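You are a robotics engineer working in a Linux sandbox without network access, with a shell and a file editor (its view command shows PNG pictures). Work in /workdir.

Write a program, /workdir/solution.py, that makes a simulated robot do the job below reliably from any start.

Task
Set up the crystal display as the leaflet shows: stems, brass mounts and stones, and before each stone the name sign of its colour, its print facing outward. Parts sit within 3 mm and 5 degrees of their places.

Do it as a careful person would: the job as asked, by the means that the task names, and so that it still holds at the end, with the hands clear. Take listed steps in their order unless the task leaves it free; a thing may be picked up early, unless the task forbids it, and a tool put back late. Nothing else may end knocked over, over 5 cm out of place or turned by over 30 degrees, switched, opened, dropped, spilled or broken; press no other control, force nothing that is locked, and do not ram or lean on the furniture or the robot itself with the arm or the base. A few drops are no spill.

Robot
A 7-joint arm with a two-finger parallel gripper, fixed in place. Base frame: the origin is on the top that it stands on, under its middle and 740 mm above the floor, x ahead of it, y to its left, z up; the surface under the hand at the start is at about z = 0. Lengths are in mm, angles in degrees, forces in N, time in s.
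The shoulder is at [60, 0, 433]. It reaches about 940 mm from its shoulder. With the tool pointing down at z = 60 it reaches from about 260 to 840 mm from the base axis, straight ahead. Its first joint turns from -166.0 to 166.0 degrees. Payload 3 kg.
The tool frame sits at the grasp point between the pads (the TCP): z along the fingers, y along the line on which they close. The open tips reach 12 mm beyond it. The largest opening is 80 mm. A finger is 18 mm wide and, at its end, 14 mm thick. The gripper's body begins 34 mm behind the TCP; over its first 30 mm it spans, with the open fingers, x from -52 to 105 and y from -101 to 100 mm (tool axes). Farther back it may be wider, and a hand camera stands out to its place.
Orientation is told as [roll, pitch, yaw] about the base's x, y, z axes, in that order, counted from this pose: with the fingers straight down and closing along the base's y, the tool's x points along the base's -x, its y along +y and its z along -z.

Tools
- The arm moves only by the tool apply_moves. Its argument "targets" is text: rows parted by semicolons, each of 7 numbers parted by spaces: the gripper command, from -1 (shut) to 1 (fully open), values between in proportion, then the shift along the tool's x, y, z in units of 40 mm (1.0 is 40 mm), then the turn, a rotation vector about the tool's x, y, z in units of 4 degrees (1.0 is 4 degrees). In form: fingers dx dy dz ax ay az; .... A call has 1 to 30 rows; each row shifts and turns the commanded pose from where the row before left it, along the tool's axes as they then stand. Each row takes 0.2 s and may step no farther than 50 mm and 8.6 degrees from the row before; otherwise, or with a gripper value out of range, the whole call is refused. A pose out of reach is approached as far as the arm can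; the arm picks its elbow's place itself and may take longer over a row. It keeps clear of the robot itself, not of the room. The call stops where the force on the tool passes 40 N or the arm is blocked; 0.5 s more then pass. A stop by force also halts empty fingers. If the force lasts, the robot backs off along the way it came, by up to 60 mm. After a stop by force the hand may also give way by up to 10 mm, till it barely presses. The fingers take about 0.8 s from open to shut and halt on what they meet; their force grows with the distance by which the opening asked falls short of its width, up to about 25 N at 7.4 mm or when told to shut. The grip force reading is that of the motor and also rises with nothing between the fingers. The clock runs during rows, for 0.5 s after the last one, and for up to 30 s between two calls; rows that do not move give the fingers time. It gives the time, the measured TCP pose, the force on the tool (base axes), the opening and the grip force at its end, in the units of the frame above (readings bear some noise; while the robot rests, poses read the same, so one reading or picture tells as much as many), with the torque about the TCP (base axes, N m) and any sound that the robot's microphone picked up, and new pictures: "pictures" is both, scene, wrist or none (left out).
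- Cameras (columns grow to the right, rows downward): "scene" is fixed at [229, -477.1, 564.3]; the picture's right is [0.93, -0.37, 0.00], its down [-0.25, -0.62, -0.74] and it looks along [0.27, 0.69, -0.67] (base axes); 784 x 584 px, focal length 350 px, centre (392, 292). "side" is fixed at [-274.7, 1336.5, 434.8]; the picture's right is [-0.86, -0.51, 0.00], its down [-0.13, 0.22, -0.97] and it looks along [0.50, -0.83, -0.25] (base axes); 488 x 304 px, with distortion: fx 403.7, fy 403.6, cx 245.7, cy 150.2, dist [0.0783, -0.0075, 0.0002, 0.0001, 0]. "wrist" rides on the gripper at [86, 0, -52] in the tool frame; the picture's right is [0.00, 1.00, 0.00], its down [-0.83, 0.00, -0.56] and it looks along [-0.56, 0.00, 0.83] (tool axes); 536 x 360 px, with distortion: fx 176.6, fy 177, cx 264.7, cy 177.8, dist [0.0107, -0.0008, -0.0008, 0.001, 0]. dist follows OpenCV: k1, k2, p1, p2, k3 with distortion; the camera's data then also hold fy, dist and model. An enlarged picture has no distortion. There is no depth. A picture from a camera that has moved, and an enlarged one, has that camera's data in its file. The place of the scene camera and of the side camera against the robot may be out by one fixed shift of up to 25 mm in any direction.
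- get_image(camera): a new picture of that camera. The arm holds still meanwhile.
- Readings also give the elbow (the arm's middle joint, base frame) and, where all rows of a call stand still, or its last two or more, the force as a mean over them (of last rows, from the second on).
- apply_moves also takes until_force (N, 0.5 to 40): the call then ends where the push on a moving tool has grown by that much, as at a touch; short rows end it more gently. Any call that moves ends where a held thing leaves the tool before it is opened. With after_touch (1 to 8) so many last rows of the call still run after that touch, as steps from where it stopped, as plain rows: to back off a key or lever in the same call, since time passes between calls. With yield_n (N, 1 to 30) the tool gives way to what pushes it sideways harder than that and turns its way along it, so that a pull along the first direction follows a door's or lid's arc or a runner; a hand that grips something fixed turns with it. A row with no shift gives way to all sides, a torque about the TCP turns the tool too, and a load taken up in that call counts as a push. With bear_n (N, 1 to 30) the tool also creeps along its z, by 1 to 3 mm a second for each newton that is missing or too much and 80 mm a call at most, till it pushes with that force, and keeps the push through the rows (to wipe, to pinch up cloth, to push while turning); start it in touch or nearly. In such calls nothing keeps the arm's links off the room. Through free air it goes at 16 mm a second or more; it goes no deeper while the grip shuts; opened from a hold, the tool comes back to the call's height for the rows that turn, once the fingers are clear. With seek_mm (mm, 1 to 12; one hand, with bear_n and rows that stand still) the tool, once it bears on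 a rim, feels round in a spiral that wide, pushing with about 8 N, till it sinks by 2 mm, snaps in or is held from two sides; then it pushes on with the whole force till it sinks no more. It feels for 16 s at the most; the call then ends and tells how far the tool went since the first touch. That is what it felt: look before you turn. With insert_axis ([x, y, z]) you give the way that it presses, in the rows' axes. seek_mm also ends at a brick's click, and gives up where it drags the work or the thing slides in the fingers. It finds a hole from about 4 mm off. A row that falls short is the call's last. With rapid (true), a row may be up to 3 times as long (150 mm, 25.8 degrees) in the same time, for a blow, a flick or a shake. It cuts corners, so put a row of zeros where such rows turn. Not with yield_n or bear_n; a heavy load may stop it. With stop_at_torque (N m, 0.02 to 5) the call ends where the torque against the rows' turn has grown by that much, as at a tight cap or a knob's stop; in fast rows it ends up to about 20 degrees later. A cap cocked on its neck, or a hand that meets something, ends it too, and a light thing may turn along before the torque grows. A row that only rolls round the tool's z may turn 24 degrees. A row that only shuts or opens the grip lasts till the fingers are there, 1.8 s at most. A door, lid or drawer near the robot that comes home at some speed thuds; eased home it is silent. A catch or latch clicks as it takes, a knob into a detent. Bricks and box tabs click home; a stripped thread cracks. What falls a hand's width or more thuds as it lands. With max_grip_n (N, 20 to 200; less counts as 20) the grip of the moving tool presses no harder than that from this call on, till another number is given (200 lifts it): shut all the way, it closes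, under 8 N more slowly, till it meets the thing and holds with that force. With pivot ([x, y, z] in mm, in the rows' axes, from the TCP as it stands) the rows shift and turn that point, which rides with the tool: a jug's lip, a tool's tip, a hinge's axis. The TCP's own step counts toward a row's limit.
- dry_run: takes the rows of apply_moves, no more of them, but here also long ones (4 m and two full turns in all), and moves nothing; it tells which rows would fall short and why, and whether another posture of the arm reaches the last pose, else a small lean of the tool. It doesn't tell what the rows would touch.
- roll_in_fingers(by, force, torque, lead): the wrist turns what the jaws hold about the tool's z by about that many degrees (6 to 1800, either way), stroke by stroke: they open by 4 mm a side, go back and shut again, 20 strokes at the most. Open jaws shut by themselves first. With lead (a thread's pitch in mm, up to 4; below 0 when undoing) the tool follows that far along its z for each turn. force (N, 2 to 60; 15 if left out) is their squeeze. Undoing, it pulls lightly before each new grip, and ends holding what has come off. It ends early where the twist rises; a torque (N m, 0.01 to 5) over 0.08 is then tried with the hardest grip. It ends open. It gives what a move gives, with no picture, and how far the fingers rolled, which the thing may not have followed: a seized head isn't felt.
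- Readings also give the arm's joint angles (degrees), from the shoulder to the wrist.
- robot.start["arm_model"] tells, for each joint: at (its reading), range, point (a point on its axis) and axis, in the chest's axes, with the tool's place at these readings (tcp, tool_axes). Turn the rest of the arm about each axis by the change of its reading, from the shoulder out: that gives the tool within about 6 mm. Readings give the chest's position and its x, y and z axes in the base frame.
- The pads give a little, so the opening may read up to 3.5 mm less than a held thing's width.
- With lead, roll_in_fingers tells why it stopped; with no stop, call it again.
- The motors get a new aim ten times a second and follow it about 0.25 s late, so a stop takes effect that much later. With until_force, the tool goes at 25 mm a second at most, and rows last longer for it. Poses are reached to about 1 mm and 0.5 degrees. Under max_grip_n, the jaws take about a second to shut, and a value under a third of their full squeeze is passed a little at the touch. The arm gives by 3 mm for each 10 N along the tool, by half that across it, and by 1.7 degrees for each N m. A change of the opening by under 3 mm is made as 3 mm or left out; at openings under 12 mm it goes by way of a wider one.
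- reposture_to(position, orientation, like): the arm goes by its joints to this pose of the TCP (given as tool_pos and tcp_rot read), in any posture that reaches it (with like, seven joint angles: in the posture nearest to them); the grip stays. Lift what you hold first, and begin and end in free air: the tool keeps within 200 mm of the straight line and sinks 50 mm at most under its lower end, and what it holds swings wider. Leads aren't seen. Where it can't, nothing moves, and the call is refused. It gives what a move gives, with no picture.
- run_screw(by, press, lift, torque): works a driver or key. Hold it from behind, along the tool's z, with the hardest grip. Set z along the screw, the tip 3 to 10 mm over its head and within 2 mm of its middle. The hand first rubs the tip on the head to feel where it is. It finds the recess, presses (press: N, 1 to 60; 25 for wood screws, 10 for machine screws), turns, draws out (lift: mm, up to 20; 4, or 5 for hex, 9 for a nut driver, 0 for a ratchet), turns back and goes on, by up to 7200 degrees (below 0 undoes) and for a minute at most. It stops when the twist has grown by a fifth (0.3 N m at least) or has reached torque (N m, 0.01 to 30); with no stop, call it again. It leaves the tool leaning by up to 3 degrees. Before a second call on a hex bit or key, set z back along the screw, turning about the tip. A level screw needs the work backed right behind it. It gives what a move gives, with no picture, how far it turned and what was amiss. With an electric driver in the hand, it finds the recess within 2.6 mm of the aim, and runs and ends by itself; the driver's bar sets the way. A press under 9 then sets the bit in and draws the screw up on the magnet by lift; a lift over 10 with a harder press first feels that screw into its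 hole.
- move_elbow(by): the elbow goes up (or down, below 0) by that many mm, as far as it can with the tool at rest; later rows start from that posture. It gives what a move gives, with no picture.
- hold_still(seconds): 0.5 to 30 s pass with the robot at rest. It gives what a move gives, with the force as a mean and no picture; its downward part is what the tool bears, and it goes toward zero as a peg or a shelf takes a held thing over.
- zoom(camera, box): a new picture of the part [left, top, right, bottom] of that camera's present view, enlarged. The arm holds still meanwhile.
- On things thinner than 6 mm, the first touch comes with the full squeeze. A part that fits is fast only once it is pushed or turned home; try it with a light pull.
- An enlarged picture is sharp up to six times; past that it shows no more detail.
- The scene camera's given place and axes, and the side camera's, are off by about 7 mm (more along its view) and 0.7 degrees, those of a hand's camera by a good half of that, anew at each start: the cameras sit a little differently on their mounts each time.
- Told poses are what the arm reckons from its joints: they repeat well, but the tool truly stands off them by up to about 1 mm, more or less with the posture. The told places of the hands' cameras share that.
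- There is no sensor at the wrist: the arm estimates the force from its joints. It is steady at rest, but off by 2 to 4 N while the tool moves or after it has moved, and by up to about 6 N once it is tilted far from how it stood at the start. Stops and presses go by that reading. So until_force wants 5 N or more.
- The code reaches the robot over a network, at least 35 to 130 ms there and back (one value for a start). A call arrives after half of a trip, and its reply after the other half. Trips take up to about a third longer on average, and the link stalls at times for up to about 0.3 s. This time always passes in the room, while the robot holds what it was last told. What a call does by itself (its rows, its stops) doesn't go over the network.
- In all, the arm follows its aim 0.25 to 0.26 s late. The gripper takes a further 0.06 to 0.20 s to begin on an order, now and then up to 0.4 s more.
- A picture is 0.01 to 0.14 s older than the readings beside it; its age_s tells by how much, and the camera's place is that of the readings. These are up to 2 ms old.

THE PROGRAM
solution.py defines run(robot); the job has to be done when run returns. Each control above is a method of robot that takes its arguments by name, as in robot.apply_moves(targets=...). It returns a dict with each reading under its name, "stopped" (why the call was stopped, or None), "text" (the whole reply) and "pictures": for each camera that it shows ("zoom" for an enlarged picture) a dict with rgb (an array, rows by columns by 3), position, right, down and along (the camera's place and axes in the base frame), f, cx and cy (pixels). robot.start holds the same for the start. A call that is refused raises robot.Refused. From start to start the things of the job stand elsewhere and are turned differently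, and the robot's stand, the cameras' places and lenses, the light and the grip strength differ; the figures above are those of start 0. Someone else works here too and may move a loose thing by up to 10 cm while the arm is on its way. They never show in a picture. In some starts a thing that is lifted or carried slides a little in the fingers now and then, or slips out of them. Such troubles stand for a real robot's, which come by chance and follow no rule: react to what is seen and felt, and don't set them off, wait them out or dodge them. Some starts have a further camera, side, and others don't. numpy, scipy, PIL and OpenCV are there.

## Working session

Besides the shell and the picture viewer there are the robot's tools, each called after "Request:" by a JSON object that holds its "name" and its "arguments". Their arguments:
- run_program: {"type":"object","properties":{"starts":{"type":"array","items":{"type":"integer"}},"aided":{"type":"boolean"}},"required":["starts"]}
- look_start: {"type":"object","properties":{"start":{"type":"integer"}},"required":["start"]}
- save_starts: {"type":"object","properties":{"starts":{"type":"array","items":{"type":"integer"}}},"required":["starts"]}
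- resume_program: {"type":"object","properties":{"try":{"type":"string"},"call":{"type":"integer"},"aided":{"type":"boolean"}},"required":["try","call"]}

Start 0 reads:
clock: 0.0
tool_pos: [338.2, 418.3, 321.7]
tcp_rot: [0.0, 0.0, 0.0]
ft_force: [0.0, 0.0, 0.0]
ft_torque: [0.0, 0.0, 0.0]
gripper_width: 80.2
grasp_force: 0.2
joint angles: [56.4, 1.0, 0.0, 135.0, 0.0, 43.9, 56.4]
elbow: [108.9, 73.1, 748.0]
chest position: [0.1, 0.3, 432.9]
chest axes: [[1.0, 0.0004, 0.0], [-0.0004, 1.0, 0.0], [0.0, 0.0, 1.0]]
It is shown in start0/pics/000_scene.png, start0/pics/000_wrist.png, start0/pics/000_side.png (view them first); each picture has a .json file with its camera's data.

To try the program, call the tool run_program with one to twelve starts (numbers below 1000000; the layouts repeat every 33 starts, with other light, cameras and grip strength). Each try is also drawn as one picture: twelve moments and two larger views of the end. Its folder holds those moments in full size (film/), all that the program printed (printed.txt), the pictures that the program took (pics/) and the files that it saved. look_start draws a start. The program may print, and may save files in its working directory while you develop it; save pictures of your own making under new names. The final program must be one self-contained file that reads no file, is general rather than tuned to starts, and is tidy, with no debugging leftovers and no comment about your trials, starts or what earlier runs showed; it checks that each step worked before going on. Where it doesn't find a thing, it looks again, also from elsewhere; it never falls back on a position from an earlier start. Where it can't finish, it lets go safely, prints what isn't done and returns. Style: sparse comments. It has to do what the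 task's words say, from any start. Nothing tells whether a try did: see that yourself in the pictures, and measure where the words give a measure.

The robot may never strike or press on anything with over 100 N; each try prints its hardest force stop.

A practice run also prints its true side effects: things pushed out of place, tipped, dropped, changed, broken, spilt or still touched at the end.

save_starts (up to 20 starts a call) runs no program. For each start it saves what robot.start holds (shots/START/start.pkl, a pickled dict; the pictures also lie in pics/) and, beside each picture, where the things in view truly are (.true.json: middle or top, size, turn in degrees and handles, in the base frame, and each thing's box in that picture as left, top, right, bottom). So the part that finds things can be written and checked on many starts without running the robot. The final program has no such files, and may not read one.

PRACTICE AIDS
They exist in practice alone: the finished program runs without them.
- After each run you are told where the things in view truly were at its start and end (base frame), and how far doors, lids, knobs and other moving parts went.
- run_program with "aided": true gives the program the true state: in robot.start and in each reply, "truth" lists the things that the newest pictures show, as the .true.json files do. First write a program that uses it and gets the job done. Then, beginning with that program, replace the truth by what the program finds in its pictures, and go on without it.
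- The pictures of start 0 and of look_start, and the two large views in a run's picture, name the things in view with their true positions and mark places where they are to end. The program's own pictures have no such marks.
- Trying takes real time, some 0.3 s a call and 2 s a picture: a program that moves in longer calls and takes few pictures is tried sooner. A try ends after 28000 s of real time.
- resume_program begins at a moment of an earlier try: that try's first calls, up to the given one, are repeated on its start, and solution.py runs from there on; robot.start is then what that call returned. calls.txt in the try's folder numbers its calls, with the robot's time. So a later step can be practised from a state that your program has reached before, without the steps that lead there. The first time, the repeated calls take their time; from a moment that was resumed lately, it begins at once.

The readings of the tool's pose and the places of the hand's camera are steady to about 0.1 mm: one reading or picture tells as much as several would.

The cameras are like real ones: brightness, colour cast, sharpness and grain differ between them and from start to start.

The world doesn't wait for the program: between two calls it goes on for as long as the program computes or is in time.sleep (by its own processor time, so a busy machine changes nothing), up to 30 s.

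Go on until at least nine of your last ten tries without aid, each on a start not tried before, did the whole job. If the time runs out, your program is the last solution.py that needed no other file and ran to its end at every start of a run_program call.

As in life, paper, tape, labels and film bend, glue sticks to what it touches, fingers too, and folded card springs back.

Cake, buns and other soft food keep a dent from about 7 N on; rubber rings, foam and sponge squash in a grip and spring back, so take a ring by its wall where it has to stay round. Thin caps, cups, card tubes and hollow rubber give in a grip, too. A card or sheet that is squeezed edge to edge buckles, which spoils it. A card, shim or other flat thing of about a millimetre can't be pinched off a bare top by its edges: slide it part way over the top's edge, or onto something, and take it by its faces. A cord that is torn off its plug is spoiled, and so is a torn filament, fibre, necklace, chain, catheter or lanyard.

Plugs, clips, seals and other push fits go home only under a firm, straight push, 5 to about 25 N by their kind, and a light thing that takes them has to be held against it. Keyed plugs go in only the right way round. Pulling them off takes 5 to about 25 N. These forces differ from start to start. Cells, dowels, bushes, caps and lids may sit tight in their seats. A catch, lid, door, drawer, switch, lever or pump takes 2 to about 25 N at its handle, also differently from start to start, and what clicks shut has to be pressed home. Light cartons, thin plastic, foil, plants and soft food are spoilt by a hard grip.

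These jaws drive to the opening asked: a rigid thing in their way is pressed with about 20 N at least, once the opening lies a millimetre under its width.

```bash
cd /workdir; ls -laR . | head -50; cat start0/pics/*.json; nproc; free -g; python3 -c "import cv2, scipy, numpy; print(cv2.__version__, scipy.__version__, numpy.__version__)"; pip list 2>/dev/null
```

```text
.:
total 16
drwxr-xr-x  4 agent agent 4096 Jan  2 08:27 .
drwxr-xr-x 22 root  root  4096 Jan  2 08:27 ..
drwxr-xr-x  2 agent agent 4096 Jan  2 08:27 pics
drwxr-xr-x  3 agent agent 4096 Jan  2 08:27 start0

./pics:
total 8
drwxr-xr-x 2 agent agent 4096 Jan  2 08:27 .
drwxr-xr-x 4 agent agent 4096 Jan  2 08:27 ..

./start0:
total 12
drwxr-xr-x 3 agent agent 4096 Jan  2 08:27 .
drwxr-xr-x 4 agent agent 4096 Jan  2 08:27 ..
drwxr-xr-x 2 agent agent 4096 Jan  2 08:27 pics

./start0/pics:
total 1052
drwxr-xr-x 2 agent agent   4096 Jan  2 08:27 .
drwxr-xr-x 3 agent agent   4096 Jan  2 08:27 ..
-rw-r--r-- 1 agent agent    195 Jan  1  1970 000_scene.json
-rw-r--r-- 1 agent agent 562283 Jan  1  1970 000_scene.png
-rw-r--r-- 1 agent agent    273 Jan  1  1970 000_side.json
-rw-r--r-- 1 agent agent 234466 Jan  1  1970 000_side.png
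-rw-r--r-- 1 agent agent    270 Jan  1  1970 000_wrist.json
-rw-r--r-- 1 agent agent 251481 Jan  1  1970 000_wrist.png
{"position": [229.0, -477.1, 564.3], "right": [0.9303, -0.3667, 0.0], "down": [-0.2455, -0.6227, -0.743], "along": [0.2725, 0.6912, -0.6693], "f": 350.1, "cx": 392.0, "cy": 292.0, "age_s": 0.074}{"position": [-274.7, 1336.5, 434.8], "right": [-0.858, -0.5137, 0.0], "down": [-0.129, 0.2154, -0.968], "along": [0.4973, -0.8305, -0.2511], "f": 403.7, "cx": 245.7, "cy": 150.2, "fy": 403.6, "dist": [0.0783, -0.0075, 0.0002, 0.0001, 0], "model": "radial", "age_s": 0.082}{"position": [251.5, 418.5, 373.8], "right": [0.0002, 1.0, 0.0003], "down": [0.8262, -0.0003, 0.5634], "along": [0.5634, 0.0002, -0.8262], "f": 176.6, "cx": 264.7, "cy": 177.8, "fy": 177.0, "dist": [0.0107, -0.0008, -0.0008, 0.001, 0], "model": "radial", "age_s": 0.068}2
               total        used        free      shared  buff/cache   available
Mem:               3           0           3           0           0           3
Swap:              0           0           0
4.12.0 1.16.1 2.3.5
```

View /workdir/start0/pics/000_scene.png

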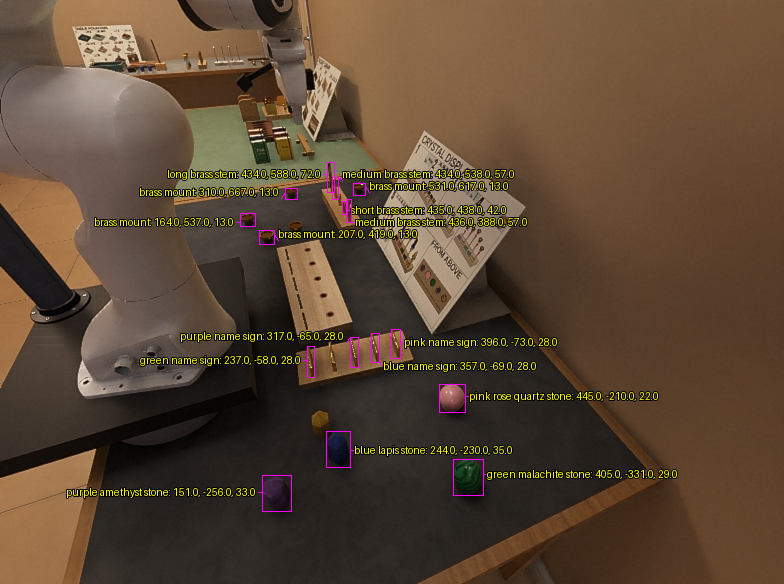

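View /workdir/start0/pics/000_wrist.png

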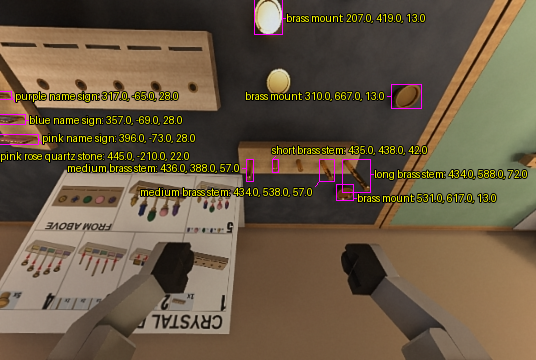

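View /workdir/start0/pics/000_side.png

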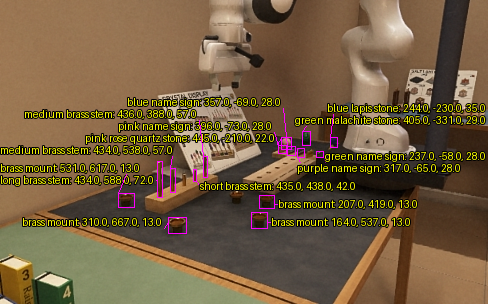

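Request:
{"name": "save_starts", "arguments": {"starts": [0,1,2,3,4,5,6,7,8,9,10,11,12,13,14,15,16,17,18,19]}}

```text
shots/0: start.pkl, pics/000_scene.true.json, pics/000_wrist.true.json, pics/000_side.true.json
shots/1: start.pkl, pics/000_scene.true.json, pics/000_wrist.true.json, pics/000_side.true.json
shots/2: start.pkl, pics/000_scene.true.json, pics/000_wrist.true.json, pics/000_side.true.json
shots/3: start.pkl, pics/000_scene.true.json, pics/000_wrist.true.json, pics/000_side.true.json
shots/4: start.pkl, pics/000_scene.true.json, pics/000_wrist.true.json, pics/000_side.true.json
shots/5: start.pkl, pics/000_scene.true.json, pics/000_wrist.true.json, pics/000_side.true.json
shots/6: start.pkl, pics/000_scene.true.json, pics/000_wrist.true.json, pics/000_side.true.json
shots/7: start.pkl, pics/000_scene.true.json, pics/000_wrist.true.json, pics/000_side.true.json
shots/8: start.pkl, pics/000_scene.true.json, pics/000_wrist.true.json, pics/000_side.true.json
shots/9: start.pkl, pics/000_scene.true.json, pics/000_wrist.true.json, pics/000_side.true.json
shots/10: start.pkl, pics/000_scene.true.json, pics/000_wrist.true.json, pics/000_side.true.json
shots/11: start.pkl, pics/000_scene.true.json, pics/000_wrist.true.json, pics/000_side.true.json
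shots/12: start.pkl, pics/000_scene.true.json, pics/000_wrist.true.json, pics/000_side.true.json
shots/13: start.pkl, pics/000_scene.true.json, pics/000_wrist.true.json, pics/000_side.true.json
shots/14: start.pkl, pics/000_scene.true.json, pics/000_wrist.true.json, pics/000_side.true.json
shots/15: start.pkl, pics/000_scene.true.json, pics/000_wrist.true.json, pics/000_side.true.json
shots/16: start.pkl, pics/000_scene.true.json, pics/000_wrist.true.json, pics/000_side.true.json
shots/17: start.pkl, pics/000_scene.true.json, pics/000_wrist.true.json, pics/000_side.true.json
shots/18: start.pkl, pics/000_scene.true.json, pics/000_wrist.true.json, pics/000_side.true.json
shots/19: start.pkl, pics/000_scene.true.json, pics/000_wrist.true.json, pics/000_side.true.json
```

Request:
{"name": "look_start", "arguments": {"start": 1}}

```text
clock: 0.0
tool_pos: [484.1, -30.8, 324.2]
tcp_rot: [0.0, 0.0, 0.0]
ft_force: [0.0, 0.0, 0.0]
ft_torque: [0.0, 0.0, 0.0]
gripper_width: 80.0
grasp_force: 0.0
joint angles: [0.1, -11.6, -4.3, 149.2, -1.3, 42.5, -3.3]
elbow: [76.9, -5.9, 758.7]
chest position: [0.1, 0.1, 433.0]
chest axes: [[1.0, 0.0004, 0.0], [-0.0004, 1.0, 0.0], [0.0, 0.0, 1.0]]
pictures: runs/002_start1/pics/000_scene.png, runs/002_start1/pics/000_wrist.png, runs/002_start1/pics/000_side.png
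```

```bash
cd /workdir; ls shots/0 shots/0/pics; cat shots/0/pics/000_scene.true.json; echo; cat shots/0/pics/000_wrist.true.json; python3 -c "
import pickle
d=pickle.load(open('shots/0/start.pkl','rb'))
for k,v in d.items():
    if k=='pictures':
        for c,p in v.items(): print(c,{kk:(vv if kk!='rgb' else vv.shape) for kk,vv in p.items()})
    else: print(k,repr(v))
"
```

```text
shots/0:
pics
start.pkl

shots/0/pics:
000_scene.json
000_scene.png
000_scene.true.json
000_side.json
000_side.png
000_side.true.json
000_wrist.json
000_wrist.png
000_wrist.true.json
{"time_s": 0.0, "things": [{"name": "short brass stem", "centre": [435.0, 438.0, 42.0], "size": [10.0, 10.0, 60.0], "yaw": -89.0, "tilt": 0, "foot_top_z": [12.0, 72.0], "box": [342, 201, 347, 214]}, {"name": "brass mount", "centre": [207.0, 419.0, 13.0], "size": [39.0, 39.0, 26.0], "yaw": -126.0, "tilt": 0, "foot_top_z": [0.0, 26.0], "box": [259, 230, 274, 244]}, {"name": "purple amethyst stone", "centre": [151.0, -256.0, 33.0], "size": [26.0, 31.0, 66.0], "yaw": -136.0, "tilt": 0, "foot_top_z": [0.0, 66.0], "box": [262, 475, 291, 511]}, {"name": "purple name sign", "centre": [317.0, -65.0, 28.0], "size": [50.0, 4.0, 34.0], "yaw": -95.0, "tilt": 0, "foot_top_z": [11.0, 45.0], "box": [350, 337, 358, 367]}, {"name": "medium brass stem", "centre": [434.0, 538.0, 57.0], "size": [10.0, 10.0, 90.0], "yaw": -89.0, "tilt": 0, "foot_top_z": [12.0, 102.0], "box": [332, 177, 338, 199]}, {"name": "brass mount", "centre": [310.0, 667.0, 13.0], "size": [39.0, 39.0, 26.0], "yaw": -10.0, "tilt": 0, "foot_top_z": [0.0, 26.0], "box": [285, 188, 297, 199]}, {"name": "pink rose quartz stone", "centre": [445.0, -210.0, 22.0], "size": [43.0, 43.0, 44.0], "yaw": -93.0, "tilt": 0, "foot_top_z": [0.0, 44.0], "box": [439, 384, 465, 412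]}, {"name": "pink name sign", "centre": [396.0, -73.0, 28.0], "size": [50.0, 4.0, 34.0], "yaw": -95.0, "tilt": 0, "foot_top_z": [11.0, 45.0], "box": [391, 329, 400, 358]}, {"name": "long brass stem", "centre": [434.0, 588.0, 72.0], "size": [10.0, 10.0, 120.0], "yaw": -89.0, "tilt": 0, "foot_top_z": [12.0, 132.0], "box": [327, 162, 334, 192]}, {"name": "brass mount", "centre": [164.0, 537.0, 13.0], "size": [39.0, 39.0, 26.0], "yaw": -126.0, "tilt": 0, "foot_top_z": [0.0, 26.0], "box": [240, 213, 255, 226]}, {"name": "green malachite stone", "centre": [405.0, -331.0, 29.0], "size": [40.0, 40.0, 58.0], "yaw": 68.0, "tilt": 0, "foot_top_z": [0.0, 58.0], "box": [453, 459, 483, 495]}, {"name": "green name sign", "centre": [237.0, -58.0, 28.0], "size": [50.0, 4.0, 34.0], "yaw": -95.0, "tilt": 0, "foot_top_z": [11.0, 45.0], "box": [307, 346, 314, 377]}, {"name": "medium brass stem", "centre": [436.0, 388.0, 57.0], "size": [10.0, 10.0, 90.0], "yaw": -89.0, "tilt": 0, "foot_top_z": [12.0, 102.0], "box": [346, 199, 351, 222]}, {"name": "brass mount", "centre": [531.0, 617.0, 13.0], "size": [39.0, 39.0, 26.0], "yaw": -121.0, "tilt": 0, "foot_top_z": [0.0, 26.0], "box": [353, 183, 365, 195]}, {"name": "blue lapis stone", "centre": [244.0, -230.0, 35.0], "size": [31.0, 31.0, 70.0], "yaw": 173.0, "tilt": 0, "foot_top_z": [0.0, 70.0], "box": [326, 431, 350, 467]}, {"name": "blue name sign", "centre": [357.0, -69.0, 28.0], "size": [50.0, 4.0, 34.0], "yaw": -95.0, "tilt": 0, "foot_top_z": [11.0, 45.0], "box": [371, 333, 379, 362]}]}
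{"time_s": 0.0, "things": [{"name": "short brass stem", "centre": [435.0, 438.0, 42.0], "size": [10.0, 10.0, 60.0], "yaw": -89.0, "tilt": 0, "foot_top_z": [12.0, 72.0], "box": [272, 159, 278, 172]}, {"name": "brass mount", "centre": [207.0, 419.0, 13.0], "size": [39.0, 39.0, 26.0], "yaw": -126.0, "tilt": 0, "foot_top_z": [0.0, 26.0], "box": [254, -3, 282, 34]}, {"name": "purple amethyst stone", "centre": [151.0, -256.0, 33.0], "size": [26.0, 31.0, 66.0], "yaw": -136.0, "tilt": 0, "foot_top_z": [0.0, 66.0]}, {"name": "purple name sign", "centre": [317.0, -65.0, 28.0], "size": [50.0, 4.0, 34.0], "yaw": -95.0, "tilt": 0, "foot_top_z": [11.0, 45.0], "box": [-14, 91, 11, 99]}, {"name": "medium brass stem", "centre": [434.0, 538.0, 57.0], "size": [10.0, 10.0, 90.0], "yaw": -89.0, "tilt": 0, "foot_top_z": [12.0, 102.0], "box": [319, 159, 334, 181]}, {"name": "brass mount", "centre": [310.0, 667.0, 13.0], "size": [39.0, 39.0, 26.0], "yaw": -10.0, "tilt": 0, "foot_top_z": [0.0, 26.0], "box": [391, 84, 421, 108]}, {"name": "pink rose quartz stone", "centre": [445.0, -210.0, 22.0], "size": [43.0, 43.0, 44.0], "yaw": -93.0, "tilt": 0, "foot_top_z": [0.0, 44.0], "box": [-14, 149, -4, 166]}, {"name": "pink name sign", "centre": [396.0, -73.0, 28.0], "size": [50.0, 4.0, 34.0], "yaw": -95.0, "tilt": 0, "foot_top_z": [11.0, 45.0], "box": [-6, 134, 38, 144]}, {"name": "long brass stem", "centre": [434.0, 588.0, 72.0], "size": [10.0, 10.0, 120.0], "yaw": -89.0, "tilt": 0, "foot_top_z": [12.0, 132.0], "box": [342, 159, 370, 192]}, {"name": "brass mount", "centre": [164.0, 537.0, 13.0], "size": [39.0, 39.0, 26.0], "yaw": -126.0, "tilt": 0, "foot_top_z": [0.0, 26.0]}, {"name": "green malachite stone", "centre": [405.0, -331.0, 29.0], "size": [40.0, 40.0, 58.0], "yaw": 68.0, "tilt": 0, "foot_top_z":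 [0.0, 58.0]}, {"name": "green name sign", "centre": [237.0, -58.0, 28.0], "size": [50.0, 4.0, 34.0], "yaw": -95.0, "tilt": 0, "foot_top_z": [11.0, 45.0]}, {"name": "medium brass stem", "centre": [436.0, 388.0, 57.0], "size": [10.0, 10.0, 90.0], "yaw": -89.0, "tilt": 0, "foot_top_z": [12.0, 102.0], "box": [246, 159, 253, 181]}, {"name": "brass mount", "centre": [531.0, 617.0, 13.0], "size": [39.0, 39.0, 26.0], "yaw": -121.0, "tilt": 0, "foot_top_z": [0.0, 26.0], "box": [336, 184, 353, 200]}, {"name": "blue lapis stone", "centre": [244.0, -230.0, 35.0], "size": [31.0, 31.0, 70.0], "yaw": 173.0, "tilt": 0, "foot_top_z": [0.0, 70.0]}, {"name": "blue name sign", "centre": [357.0, -69.0, 28.0], "size": [50.0, 4.0, 34.0], "yaw": -95.0, "tilt": 0, "foot_top_z": [11.0, 45.0], "box": [-14, 114, 25, 124]}]}stopped None
text 'clock: 0.0\ntool_pos: [338.2, 418.3, 321.7]\ntcp_rot: [0.0, 0.0, 0.0]\nft_force: [0.0, 0.0, 0.0]\nft_torque: [0.0, 0.0, 0.0]\ngripper_width: 80.2\ngrasp_force: 0.2\njoint angles: [56.4, 1.0, 0.0, 135.0, 0.0, 43.9, 56.4]\nelbow: [108.9, 73.1, 748.0]\nchest position: [0.1, 0.3, 432.9]\nchest axes: [[1.0, 0.0004, 0.0], [-0.0004, 1.0, 0.0], [0.0, 0.0, 1.0]]'
clock 0.0
tool_pos [338.2, 418.3, 321.7]
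tcp_rot [0.0, 0.0, 0.0]
ft_force [0.0, 0.0, 0.0]
ft_torque [0.0, 0.0, 0.0]
gripper_width 80.2
grasp_force 0.2
joint angles [56.4, 1.0, 0.0, 135.0, 0.0, 43.9, 56.4]
elbow [108.9, 73.1, 748.0]
chest position [0.1, 0.3, 432.9]
chest axes [[1.0, 0.0004, 0.0], [-0.0004, 1.0, 0.0], [0.0, 0.0, 1.0]]
scene {'position': array([ 229. , -477.1,  564.3]), 'right': array([ 0.9303, -0.3667,  0.    ]), 'down': array([-0.2455, -0.6227, -0.743 ]), 'along': array([ 0.2725,  0.6912, -0.6693]), 'f': 350.1, 'cx': 392.0, 'cy': 292.0, 'age_s': 0.074, 'rgb': (584, 784, 3)}
wrist {'position': array([251.5, 418.5, 373.8]), 'right': array([2.e-04, 1.e+00, 3.e-04]), 'down': array([ 8.262e-01, -3.000e-04,  5.634e-01]), 'along': array([ 5.634e-01,  2.000e-04, -8.262e-01]), 'f': 176.6, 'cx': 264.7, 'cy': 177.8, 'fy': 177.0, 'dist': array([ 0.0107, -0.0008, -0.0008,  0.001 ,  0.    ]), 'model': 'radial', 'age_s': 0.068, 'rgb': (360, 536, 3)}
side {'position': array([-274.7, 1336.5,  434.8]), 'right': array([-0.858 , -0.5137,  0.    ]), 'down': array([-0.129 ,  0.2154, -0.968 ]), 'along': array([ 0.4973, -0.8305, -0.2511]), 'f': 403.7, 'cx': 245.7, 'cy': 150.2, 'fy': 403.6, 'dist': array([ 0.0783, -0.0075,  0.0002,  0.0001,  0.    ]), 'model': 'radial', 'age_s': 0.082, 'rgb': (304, 488, 3)}
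arm_model {'at': [56.35, 1.01, 0.0, 134.99, -0.03, 43.95, 56.37], 'range': [[-164.0, 164.0], [-99.0, 99.0], [-164.0, 164.0], [6.0, 174.0], [-164.0, 164.0], [-33.0, 179.0], [-209.0, 119.0]], 'point': [[60.0, 0.0, 0.0], [60.0, 0.0, 0.0], [63.1, 4.6, 316.0], [108.8, 73.3, 314.5], [289.5, 344.8, 95.6], [289.5, 344.8, 95.6], [338.3, 418.1, -11.3]], 'axis': [[0.0, 0.0, 1.0], [-0.8325, 0.5541, 0.0], [0.0097, 0.0146, 0.9998], [-0.8324, 0.5541, 0.0], [0.3849, 0.5783, -0.7193], [-0.8326, 0.5538, -0.0003], [0.0008, 0.0006, -1.0]], 'slides': [False, False, False, False, False, False, False], 'tcp': [338.4, 418.2, -111.3], 'tool_axes': [[-1.0, 0.0, -0.0008], [0.0, 1.0, 0.0006], [0.0008, 0.0006, -1.0]]}
```

View /workdir/runs/002_start1/pics/000_scene.png

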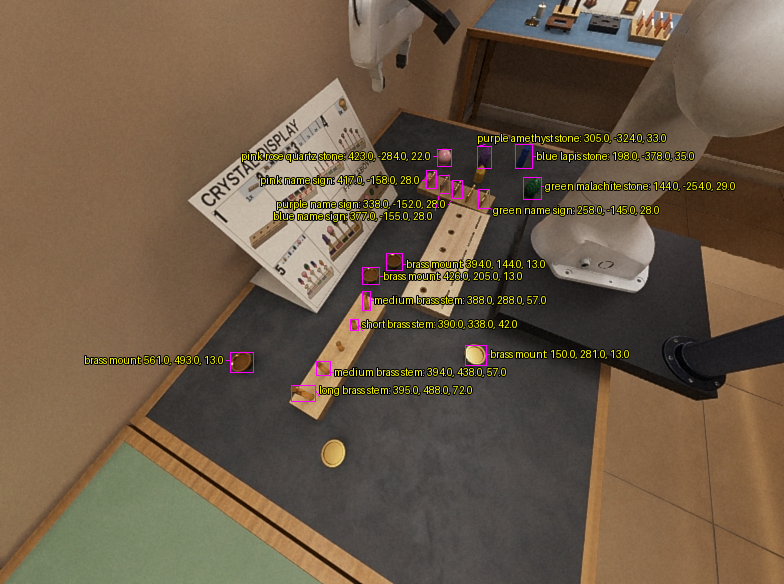

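View /workdir/runs/002_start1/pics/000_wrist.png

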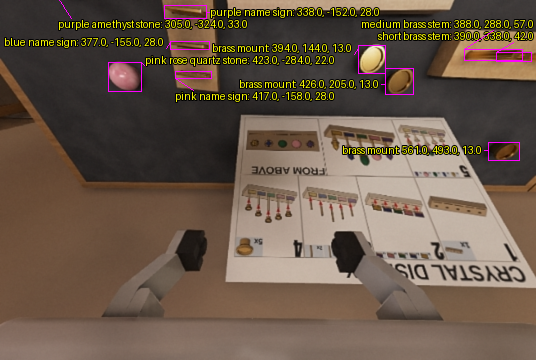

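```bash
cd /workdir; mkdir -p dev; cat > dev/sheet.py <<'E'
import pickle,sys,cv2,numpy as np
def sheet(ims,cols,w=None):
    if w: ims=[cv2.resize(i,(w,int(i.shape[0]*w/i.shape[1])),interpolation=cv2.INTER_AREA if w<i.shape[1] else cv2.INTER_CUBIC) for i in ims]
    H=max(i.shape[0] for i in ims);W=max(i.shape[1] for i in ims)
    rows=(len(ims)+cols-1)//cols
    out=np.zeros((rows*H,cols*W,3),np.uint8)
    for k,i in enumerate(ims):
        out[k//cols*H:k//cols*H+i.shape[0],k%cols*W:k%cols*W+i.shape[1]]=i
    return out
E
python3 - <<'E'
import sys; sys.path.insert(0,'dev')
from sheet import *
for s in range(20):
    d=pickle.load(open(f'shots/{s}/start.pkl','rb'))
    print(s,d['tool_pos'],d['tcp_rot'],{c:(p['rgb'].shape[:2],p['f'],np.round(p['position']).tolist()) for c,p in d['pictures'].items()})
ims=[pickle.load(open(f'shots/{s}/start.pkl','rb'))['pictures']['scene']['rgb'][...,::-1] for s in range(12)]
cv2.imwrite('dev/a.png',sheet(ims[:6],3,660))
cv2.imwrite('dev/b.png',sheet(ims[6:],3,660))
E
```

```text
0 [338.2, 418.3, 321.7] [0.0, 0.0, 0.0] {'scene': ((584, 784), 350.1, [229.0, -477.0, 564.0]), 'wrist': ((360, 536), 176.6, [252.0, 418.0, 374.0]), 'side': ((304, 488), 403.7, [-275.0, 1336.0, 435.0])}
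1 [484.1, -30.8, 324.2] [0.0, 0.0, 0.0] {'scene': ((584, 784), 262.7, [227.0, 485.0, 558.0]), 'wrist': ((360, 536), 176.6, [398.0, -31.0, 376.0]), 'side': ((304, 488), 374.8, [56.0, -804.0, 338.0])}
2 [399.3, 141.0, 337.8] [0.0, 0.0, 0.0] {'scene': ((584, 784), 398.0, [66.0, 629.0, 566.0]), 'wrist': ((360, 536), 176.6, [313.0, 141.0, 390.0]), 'side': ((304, 488), 403.7, [645.0, -1263.0, 415.0])}
3 [233.1, 402.6, 339.4] [0.1, 0.0, -0.2] {'scene': ((584, 784), 303.6, [218.0, -478.0, 722.0]), 'wrist': ((360, 536), 176.6, [146.0, 403.0, 392.0]), 'side': ((304, 488), 403.7, [681.0, -1179.0, 596.0])}
4 [494.6, 145.1, 262.0] [0.0, 0.0, 0.0] {'scene': ((584, 784), 309.4, [403.0, 637.0, 716.0]), 'wrist': ((360, 536), 176.6, [408.0, 145.0, 314.0]), 'side': ((304, 488), 403.7, [-243.0, 1211.0, 553.0])}
5 [549.2, -107.3, 250.3] [0.0, 0.2, 0.1] {'scene': ((584, 784), 343.3, [68.0, -497.0, 719.0]), 'wrist': ((360, 536), 176.6, [463.0, -107.0, 303.0]), 'side': ((304, 488), 403.7, [-118.0, -1293.0, 714.0])}
6 [420.5, 256.5, 262.8] [0.0, 0.0, 0.0] {'scene': ((584, 784), 381.4, [232.0, -479.0, 564.0]), 'wrist': ((360, 536), 176.6, [334.0, 257.0, 315.0]), 'side': ((304, 488), 403.7, [698.0, -1114.0, 418.0])}
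7 [461.6, -123.7, 272.8] [0.0, 0.0, 0.0] {'scene': ((584, 784), 334.5, [413.0, 630.0, 563.0]), 'wrist': ((360, 536), 176.6, [375.0, -123.0, 325.0]), 'side': ((304, 488), 403.7, [719.0, 1226.0, 472.0])}
8 [401.2, 363.6, 288.6] [0.0, 0.0, 0.1] {'scene': ((584, 784), 363.9, [216.0, 633.0, 558.0]), 'wrist': ((360, 536), 176.6, [314.0, 364.0, 341.0]), 'side': ((304, 488), 403.7, [-98.0, -1139.0, 479.0])}
9 [460.7, -152.2, 302.0] [0.0, 0.0, 0.0] {'scene': ((584, 784), 304.3, [60.0, -631.0, 561.0]), 'wrist': ((360, 536), 176.6, [374.0, -152.0, 354.0]), 'side': ((304, 488), 313.5, [-233.0, -845.0, 571.0])}
10 [553.3, 84.4, 250.8] [0.0, 0.0, 0.0] {'scene': ((584, 784), 310.9, [46.0, 628.0, 722.0]), 'wrist': ((360, 536), 176.6, [467.0, 85.0, 303.0]), 'side': ((304, 488), 403.7, [624.0, -1179.0, 446.0])}
11 [343.0, 275.8, 287.0] [0.0, 0.0, 0.0] {'scene': ((584, 784), 364.2, [398.0, -481.0, 719.0]), 'wrist': ((360, 536), 176.6, [256.0, 276.0, 339.0]), 'side': ((304, 488), 403.7, [629.0, -918.0, 385.0])}
12 [75.8, 478.8, 250.1] [0.0, 0.0, -0.2] {'scene': ((584, 784), 300.1, [216.0, -478.0, 722.0]), 'wrist': ((360, 536), 176.6, [-11.0, 479.0, 302.0]), 'side': ((304, 488), 385.1, [582.0, -901.0, 572.0])}
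13 [231.7, 456.4, 310.6] [0.0, 0.0, 0.1] {'scene': ((584, 784), 363.0, [396.0, 493.0, 714.0]), 'wrist': ((360, 536), 176.6, [145.0, 457.0, 363.0]), 'side': ((304, 488), 367.0, [-220.0, 1046.0, 464.0])}
14 [457.3, -164.1, 347.1] [-0.1, 0.0, 0.0] {'scene': ((584, 784), 362.2, [411.0, 628.0, 724.0]), 'wrist': ((360, 536), 176.6, [370.0, -164.0, 399.0]), 'side': ((304, 488), 402.1, [450.0, 830.0, 515.0])}
15 [466.9, 131.5, 258.7] [0.0, 0.0, 0.0] {'scene': ((584, 784), 262.7, [54.0, -632.0, 559.0]), 'wrist': ((360, 536), 176.6, [380.0, 132.0, 311.0]), 'side': ((304, 488), 309.3, [61.0, -1040.0, 578.0])}
16 [485.8, 210.4, 337.9] [0.0, 0.0, 0.0] {'scene': ((584, 784), 328.0, [52.0, -477.0, 722.0]), 'wrist': ((360, 536), 176.6, [399.0, 210.0, 390.0]), 'side': ((304, 488), 403.7, [822.0, 774.0, 488.0])}
17 [455.2, 20.4, 340.0] [0.0, 0.0, -0.1] {'scene': ((584, 784), 276.5, [223.0, 480.0, 560.0]), 'wrist': ((360, 536), 176.6, [369.0, 21.0, 392.0]), 'side': ((304, 488), 403.7, [759.0, -1246.0, 426.0])}
18 [466.9, 308.3, 345.9] [0.0, 0.0, 0.1] {'scene': ((584, 784), 262.7, [63.0, -501.0, 556.0]), 'wrist': ((360, 536), 176.6, [380.0, 308.0, 398.0]), 'side': ((304, 488), 403.7, [-343.0, -1100.0, 434.0])}
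19 [452.1, 62.5, 333.6] [0.0, 0.0, -0.1] {'scene': ((584, 784), 380.6, [52.0, 631.0, 719.0]), 'wrist': ((360, 536), 176.6, [366.0, 63.0, 386.0]), 'side': ((304, 488), 403.7, [789.0, -1025.0, 495.0])}
```

View /workdir/dev/a.png

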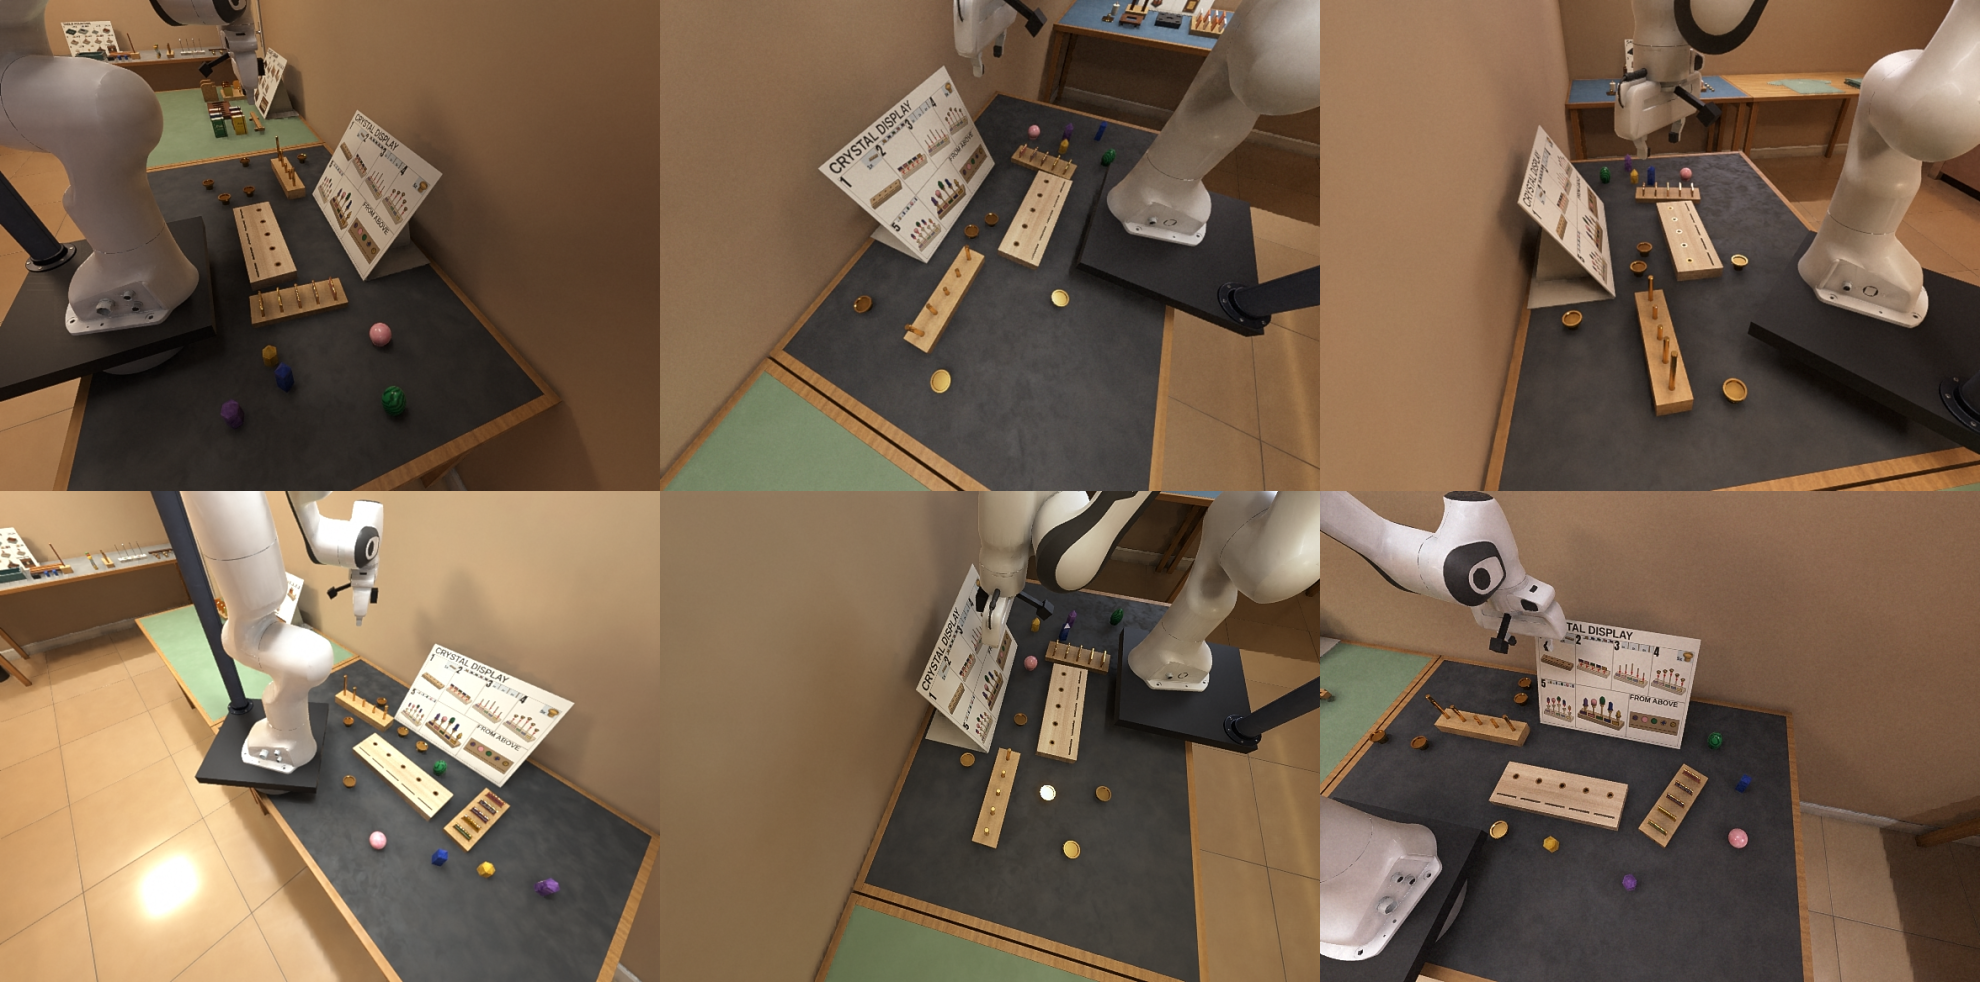

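View /workdir/dev/b.png

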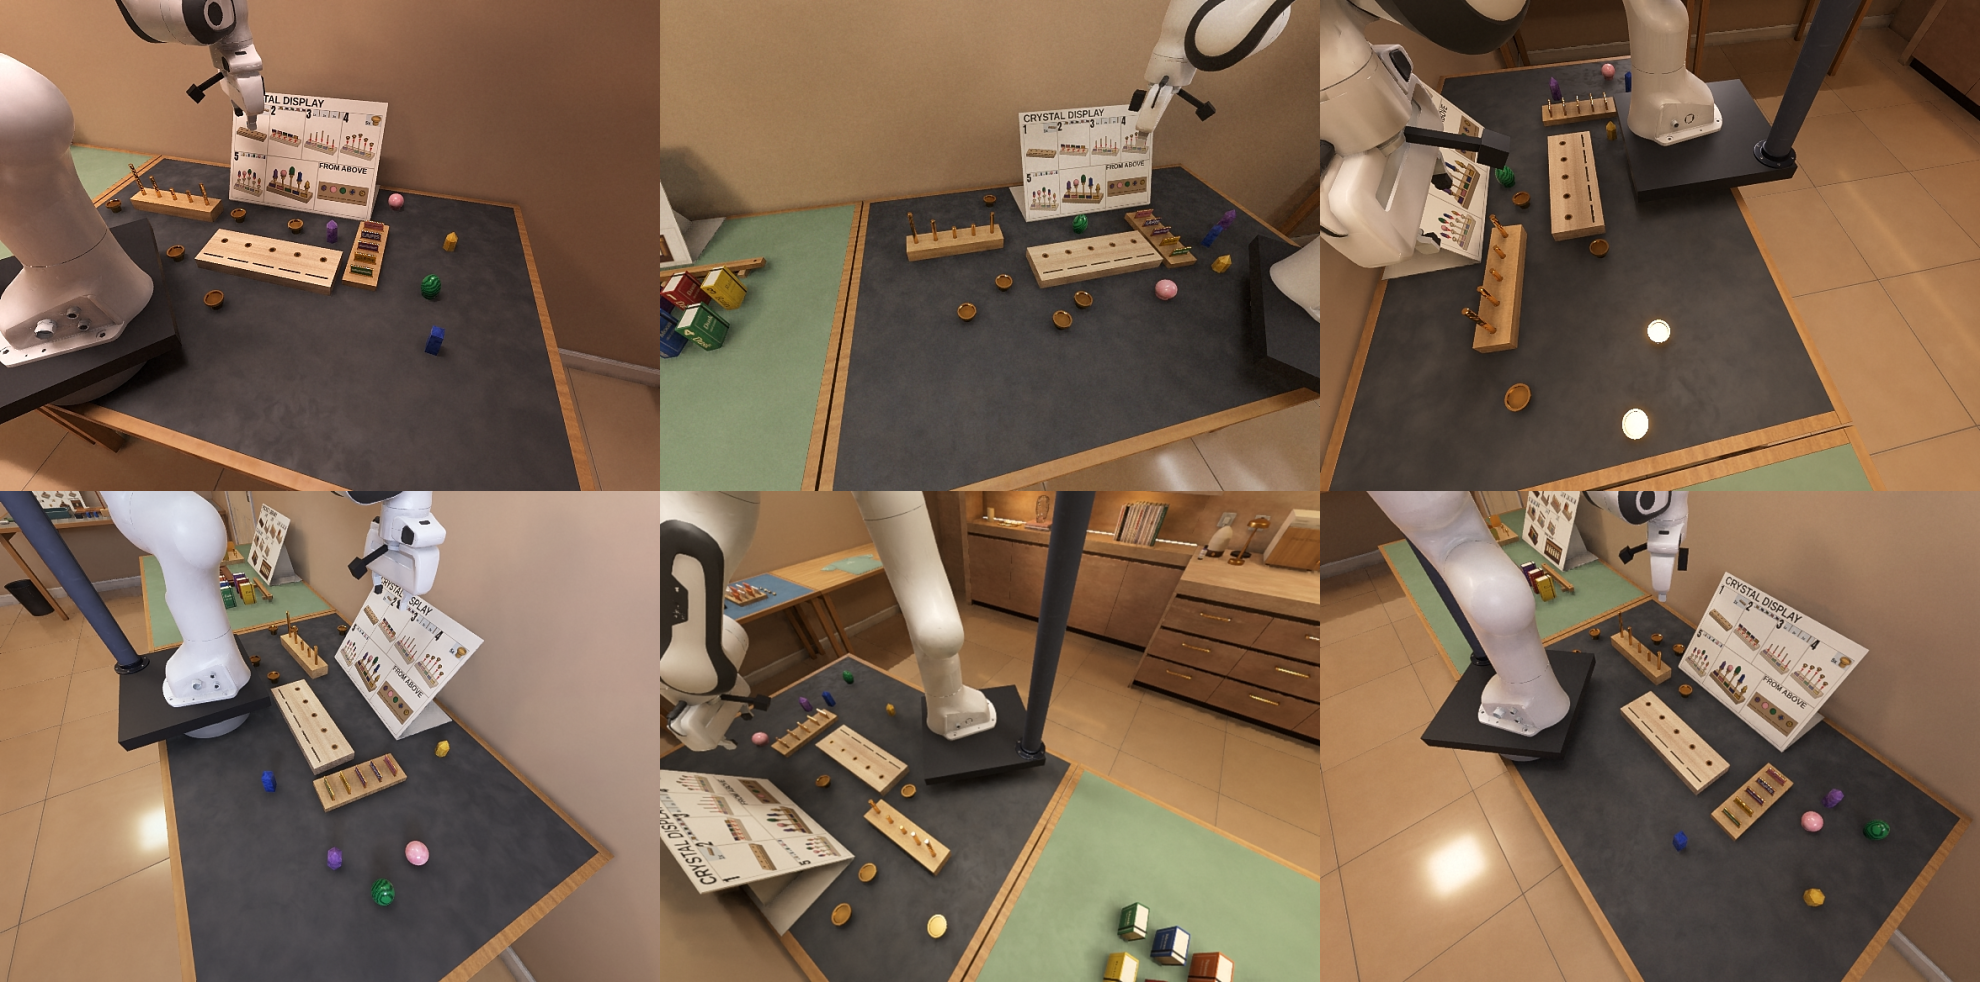

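```bash
cd /workdir; cat > solution.py <<'E'
import numpy as np, pickle
from scipy.spatial.transform import Rotation as Rot
R0=np.diag([-1.,1,-1])
def rot(r): return Rot.from_euler('xyz',r['tcp_rot'],degrees=True).as_matrix()@R0
def run(robot):
    st={'r':robot.start}
    shots=[]
    def go(p,R,g=1,**k):
        r=st['r']; p0=np.array(r['tool_pos']); Ra=rot(r)
        rv=Rot.from_matrix(Ra.T@R).as_rotvec(degrees=True)
        n=int(max(1,np.ceil(np.linalg.norm(np.array(p)-p0)/40),np.ceil(np.linalg.norm(rv)/8)))
        rows=[];Rc=Ra
        for i in range(n):
            d=Rc.T@(np.array(p)-p0)/n/40
            rows.append(' '.join('%.5f'%v for v in [g,*d,*(rv/n/4)]))
            Rc=Rc@Rot.from_rotvec(rv/n,degrees=True).as_matrix()
        st['r']=robot.apply_moves(targets=';'.join(rows),**k)
        print(st['r']['text'])
    def snap(box=None,cam='wrist'):
        r=robot.zoom(camera=cam,box=box) if box else robot.get_image(camera=cam)
        print(r['text'], list(r.keys()), {c:{k:(v.shape if k=='rgb' else v) for k,v in p.items()} for c,p in r['pictures'].items()})
        shots.append(r)
    print(robot.start.get('truth'))
    def E(r,p,y): return Rot.from_euler('xyz',[r,p,y],degrees=True).as_matrix()@R0
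    go([400,130,330],E(0,0,0)); snap(); snap([130,100,400,360]); 
    go([400,130,330],E(0,-25,0)); snap(); snap([130,60,400,260]); 
    go([420,130,260],E(0,30,0)); snap(); snap([130,60,400,260]); 
    go([330,130,150],E(0,0,0)); snap(); snap([130,60,400,260]); 
    go([280,-60,130],E(0,0,0)); snap(); snap([180,60,360,200]); 
    go([280,-230,150],E(0,0,0)); snap(); snap([130,60,400,260]); 
    go([280,130,250],E(0,0,0))
    go([330,480,200],E(0,0,0)); snap(); snap([130,60,400,260]); 
    snap([370,120,530,340],'scene')
    snap([290,310,420,400],'scene')
    snap([230,150,380,260],'scene')
    snap([240,380,500,520],'scene')
    snap([100,140,300,250],'side')
    pickle.dump(shots,open('shots.pkl','wb'))
E
```

```text
(no output)
```

Request:
{"name": "run_program", "arguments": {"starts": [0], "aided": true}}

```text
start 0: the program ran to its end; ended at 15 s after 27 calls; force stops 0; side effects: none; picture: runs/003_start0/film.png
truly, at the start (base frame, mm): short brass stem middle [435.0, 438.0, 42.0], turned -89.0 degrees; brass mount middle [207.0, 419.0, 13.0], turned -126.0 degrees; purple amethyst stone middle [151.0, -256.0, 33.0], turned -136.0 degrees; purple name sign middle [317.0, -65.0, 28.0], turned -95.0 degrees; medium brass stem middle [434.0, 538.0, 57.0], turned -89.0 degrees; brass mount middle [310.0, 667.0, 13.0], turned -10.0 degrees; pink rose quartz stone middle [445.0, -210.0, 22.0], turned -93.0 degrees; pink name sign middle [396.0, -73.0, 28.0], turned -95.0 degrees; long brass stem middle [434.0, 588.0, 72.0], turned -89.0 degrees; brass mount middle [164.0, 537.0, 13.0], turned -126.0 degrees; green malachite stone middle [405.0, -331.0, 29.0], turned 68.0 degrees; green name sign middle [237.0, -58.0, 28.0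], turned -95.0 degrees; medium brass stem middle [436.0, 388.0, 57.0], turned -89.0 degrees; brass mount middle [531.0, 617.0, 13.0], turned -121.0 degrees; blue lapis stone middle [244.0, -230.0, 35.0], turned 173.0 degrees; blue name sign middle [357.0, -69.0, 28.0], turned -95.0 degrees
truly, at the end (base frame, mm): short brass stem middle [435.0, 438.0, 42.0], turned -89.0 degrees; brass mount middle [207.0, 419.0, 13.0], turned -126.0 degrees; purple amethyst stone middle [151.0, -256.0, 33.0], turned -136.0 degrees; purple name sign middle [317.0, -65.0, 28.0], turned -95.0 degrees; medium brass stem middle [434.0, 538.0, 57.0], turned -89.0 degrees; brass mount middle [310.0, 667.0, 13.0], turned -10.0 degrees; pink rose quartz stone middle [445.0, -210.0, 22.0], turned -93.0 degrees; pink name sign middle [396.0, -73.0, 28.0], turned -95.0 degrees; long brass stem middle [434.0, 588.0, 72.0], turned -89.0 degrees; brass mount middle [164.0, 537.0, 13.0], turned -126.0 degrees; green malachite stone middle [405.0, -331.0, 29.0], turned 68.0 degrees; green name sign middle [237.0, -58.0, 28.0], turned -95.0 degrees; medium brass stem middle [436.0, 388.0, 57.0], turned -89.0 degrees; brass mount middle [531.0, 617.0, 13.0], turned -121.0 degrees; blue lapis stone middle [244.0, -230.0, 35.0], turned 173.0 degrees; blue name sign middle [357.0, -69.0, 28.0], turned -95.0 degrees
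0008,  0.001 ,  0.    ]), 'model': 'radial', 'age_s': 0.066, 'rgb': (360, 536, 3)}}
1.80 times; it has an f, cx and cy of its own ['stopped', 'text', '1.80 times; it has an f, cx and cy of its own', 'truth', 'pictures'] {'zoom': {'position': array([ 195.8, -113.7,  232.9]), 'right': array([ 3.8e-03,  1.0e+00, -4.0e-04]), 'down': array([ 0.8296, -0.0029,  0.5584]), 'along': array([ 0.5584, -0.0025, -0.8296]), 'f': 317.5, 'cx': 267.9, 'cy': 209.9, 'age_s': 0.07, 'rgb': (357, 536, 3)}}
2.65 times; it has an f, cx and cy of its own ['stopped', 'text', '2.65 times; it has an f, cx and cy of its own', 'truth', 'pictures'] {'zoom': {'position': array([ 229. , -477.1,  564.3]), 'right': array([ 0.9303, -0.3667,  0.    ]), 'down': array([-0.2455, -0.6227, -0.743 ]), 'along': array([ 0.2725,  0.6912, -0.6693]), 'f': 929.4, 'cx': 238.0, 'cy': 456.6, 'age_s': 0.093, 'rgb': (584, 784, 3)}}
6.03 times; it has an f, cx and cy of its own ['stopped', 'text', '6.03 times; it has an f, cx and cy of its own', 'truth', 'pictures'] {'zoom': {'position': array([ 229. , -477.1,  564.3]), 'right': array([ 0.9303, -0.3667,  0.    ]), 'down': array([-0.2455, -0.6227, -0.743 ]), 'along': array([ 0.2725,  0.6912, -0.6693]), 'f': 2111.4, 'cx': 615.1, 'cy': -87.9, 'age_s': 0.072, 'rgb': (584, 784, 3)}}
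5.23 times; it has an f, cx and cy of its own ['stopped', 'text', '5.23 times; it has an f, cx and cy of its own', 'truth', 'pictures'] {'zoom': {'position': array([ 229. , -477.1,  564.3]), 'right': array([ 0.9303, -0.3667,  0.    ]), 'down': array([-0.2455, -0.6227, -0.743 ]), 'along': array([ 0.2725,  0.6912, -0.6693]), 'f': 1829.9, 'cx': 846.7, 'cy': 746.7, 'age_s': 0.066, 'rgb': (584, 784, 3)}}
3.02 times; it has an f, cx and cy of its own ['stopped', 'text', '3.02 times; it has an f, cx and cy of its own', 'truth', 'pictures'] {'zoom': {'position': array([ 229. , -477.1,  564.3]), 'right': array([ 0.9303, -0.3667,  0.    ]), 'down': array([-0.2455, -0.6227, -0.743 ]), 'along': array([ 0.2725,  0.6912, -0.6693]), 'f': 1055.7, 'cx': 458.3, 'cy': -184.4, 'age_s': 0.079, 'rgb': (584, 784, 3)}}
2.46 times; it has an f, cx and cy of its own ['stopped', 'text', '2.46 times; it has an f, cx and cy of its own', 'truth', 'pictures'] {'zoom': {'position': array([-274.7, 1336.5,  434.8]), 'right': array([-0.858 , -0.5137,  0.    ]), 'down': array([-0.129 ,  0.2154, -0.968 ]), 'along': array([ 0.4973, -0.8305, -0.2511]), 'f': 992.5, 'cx': 354.7, 'cy': 44.5, 'age_s': 0.08, 'rgb': (308, 488, 3)}}
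```

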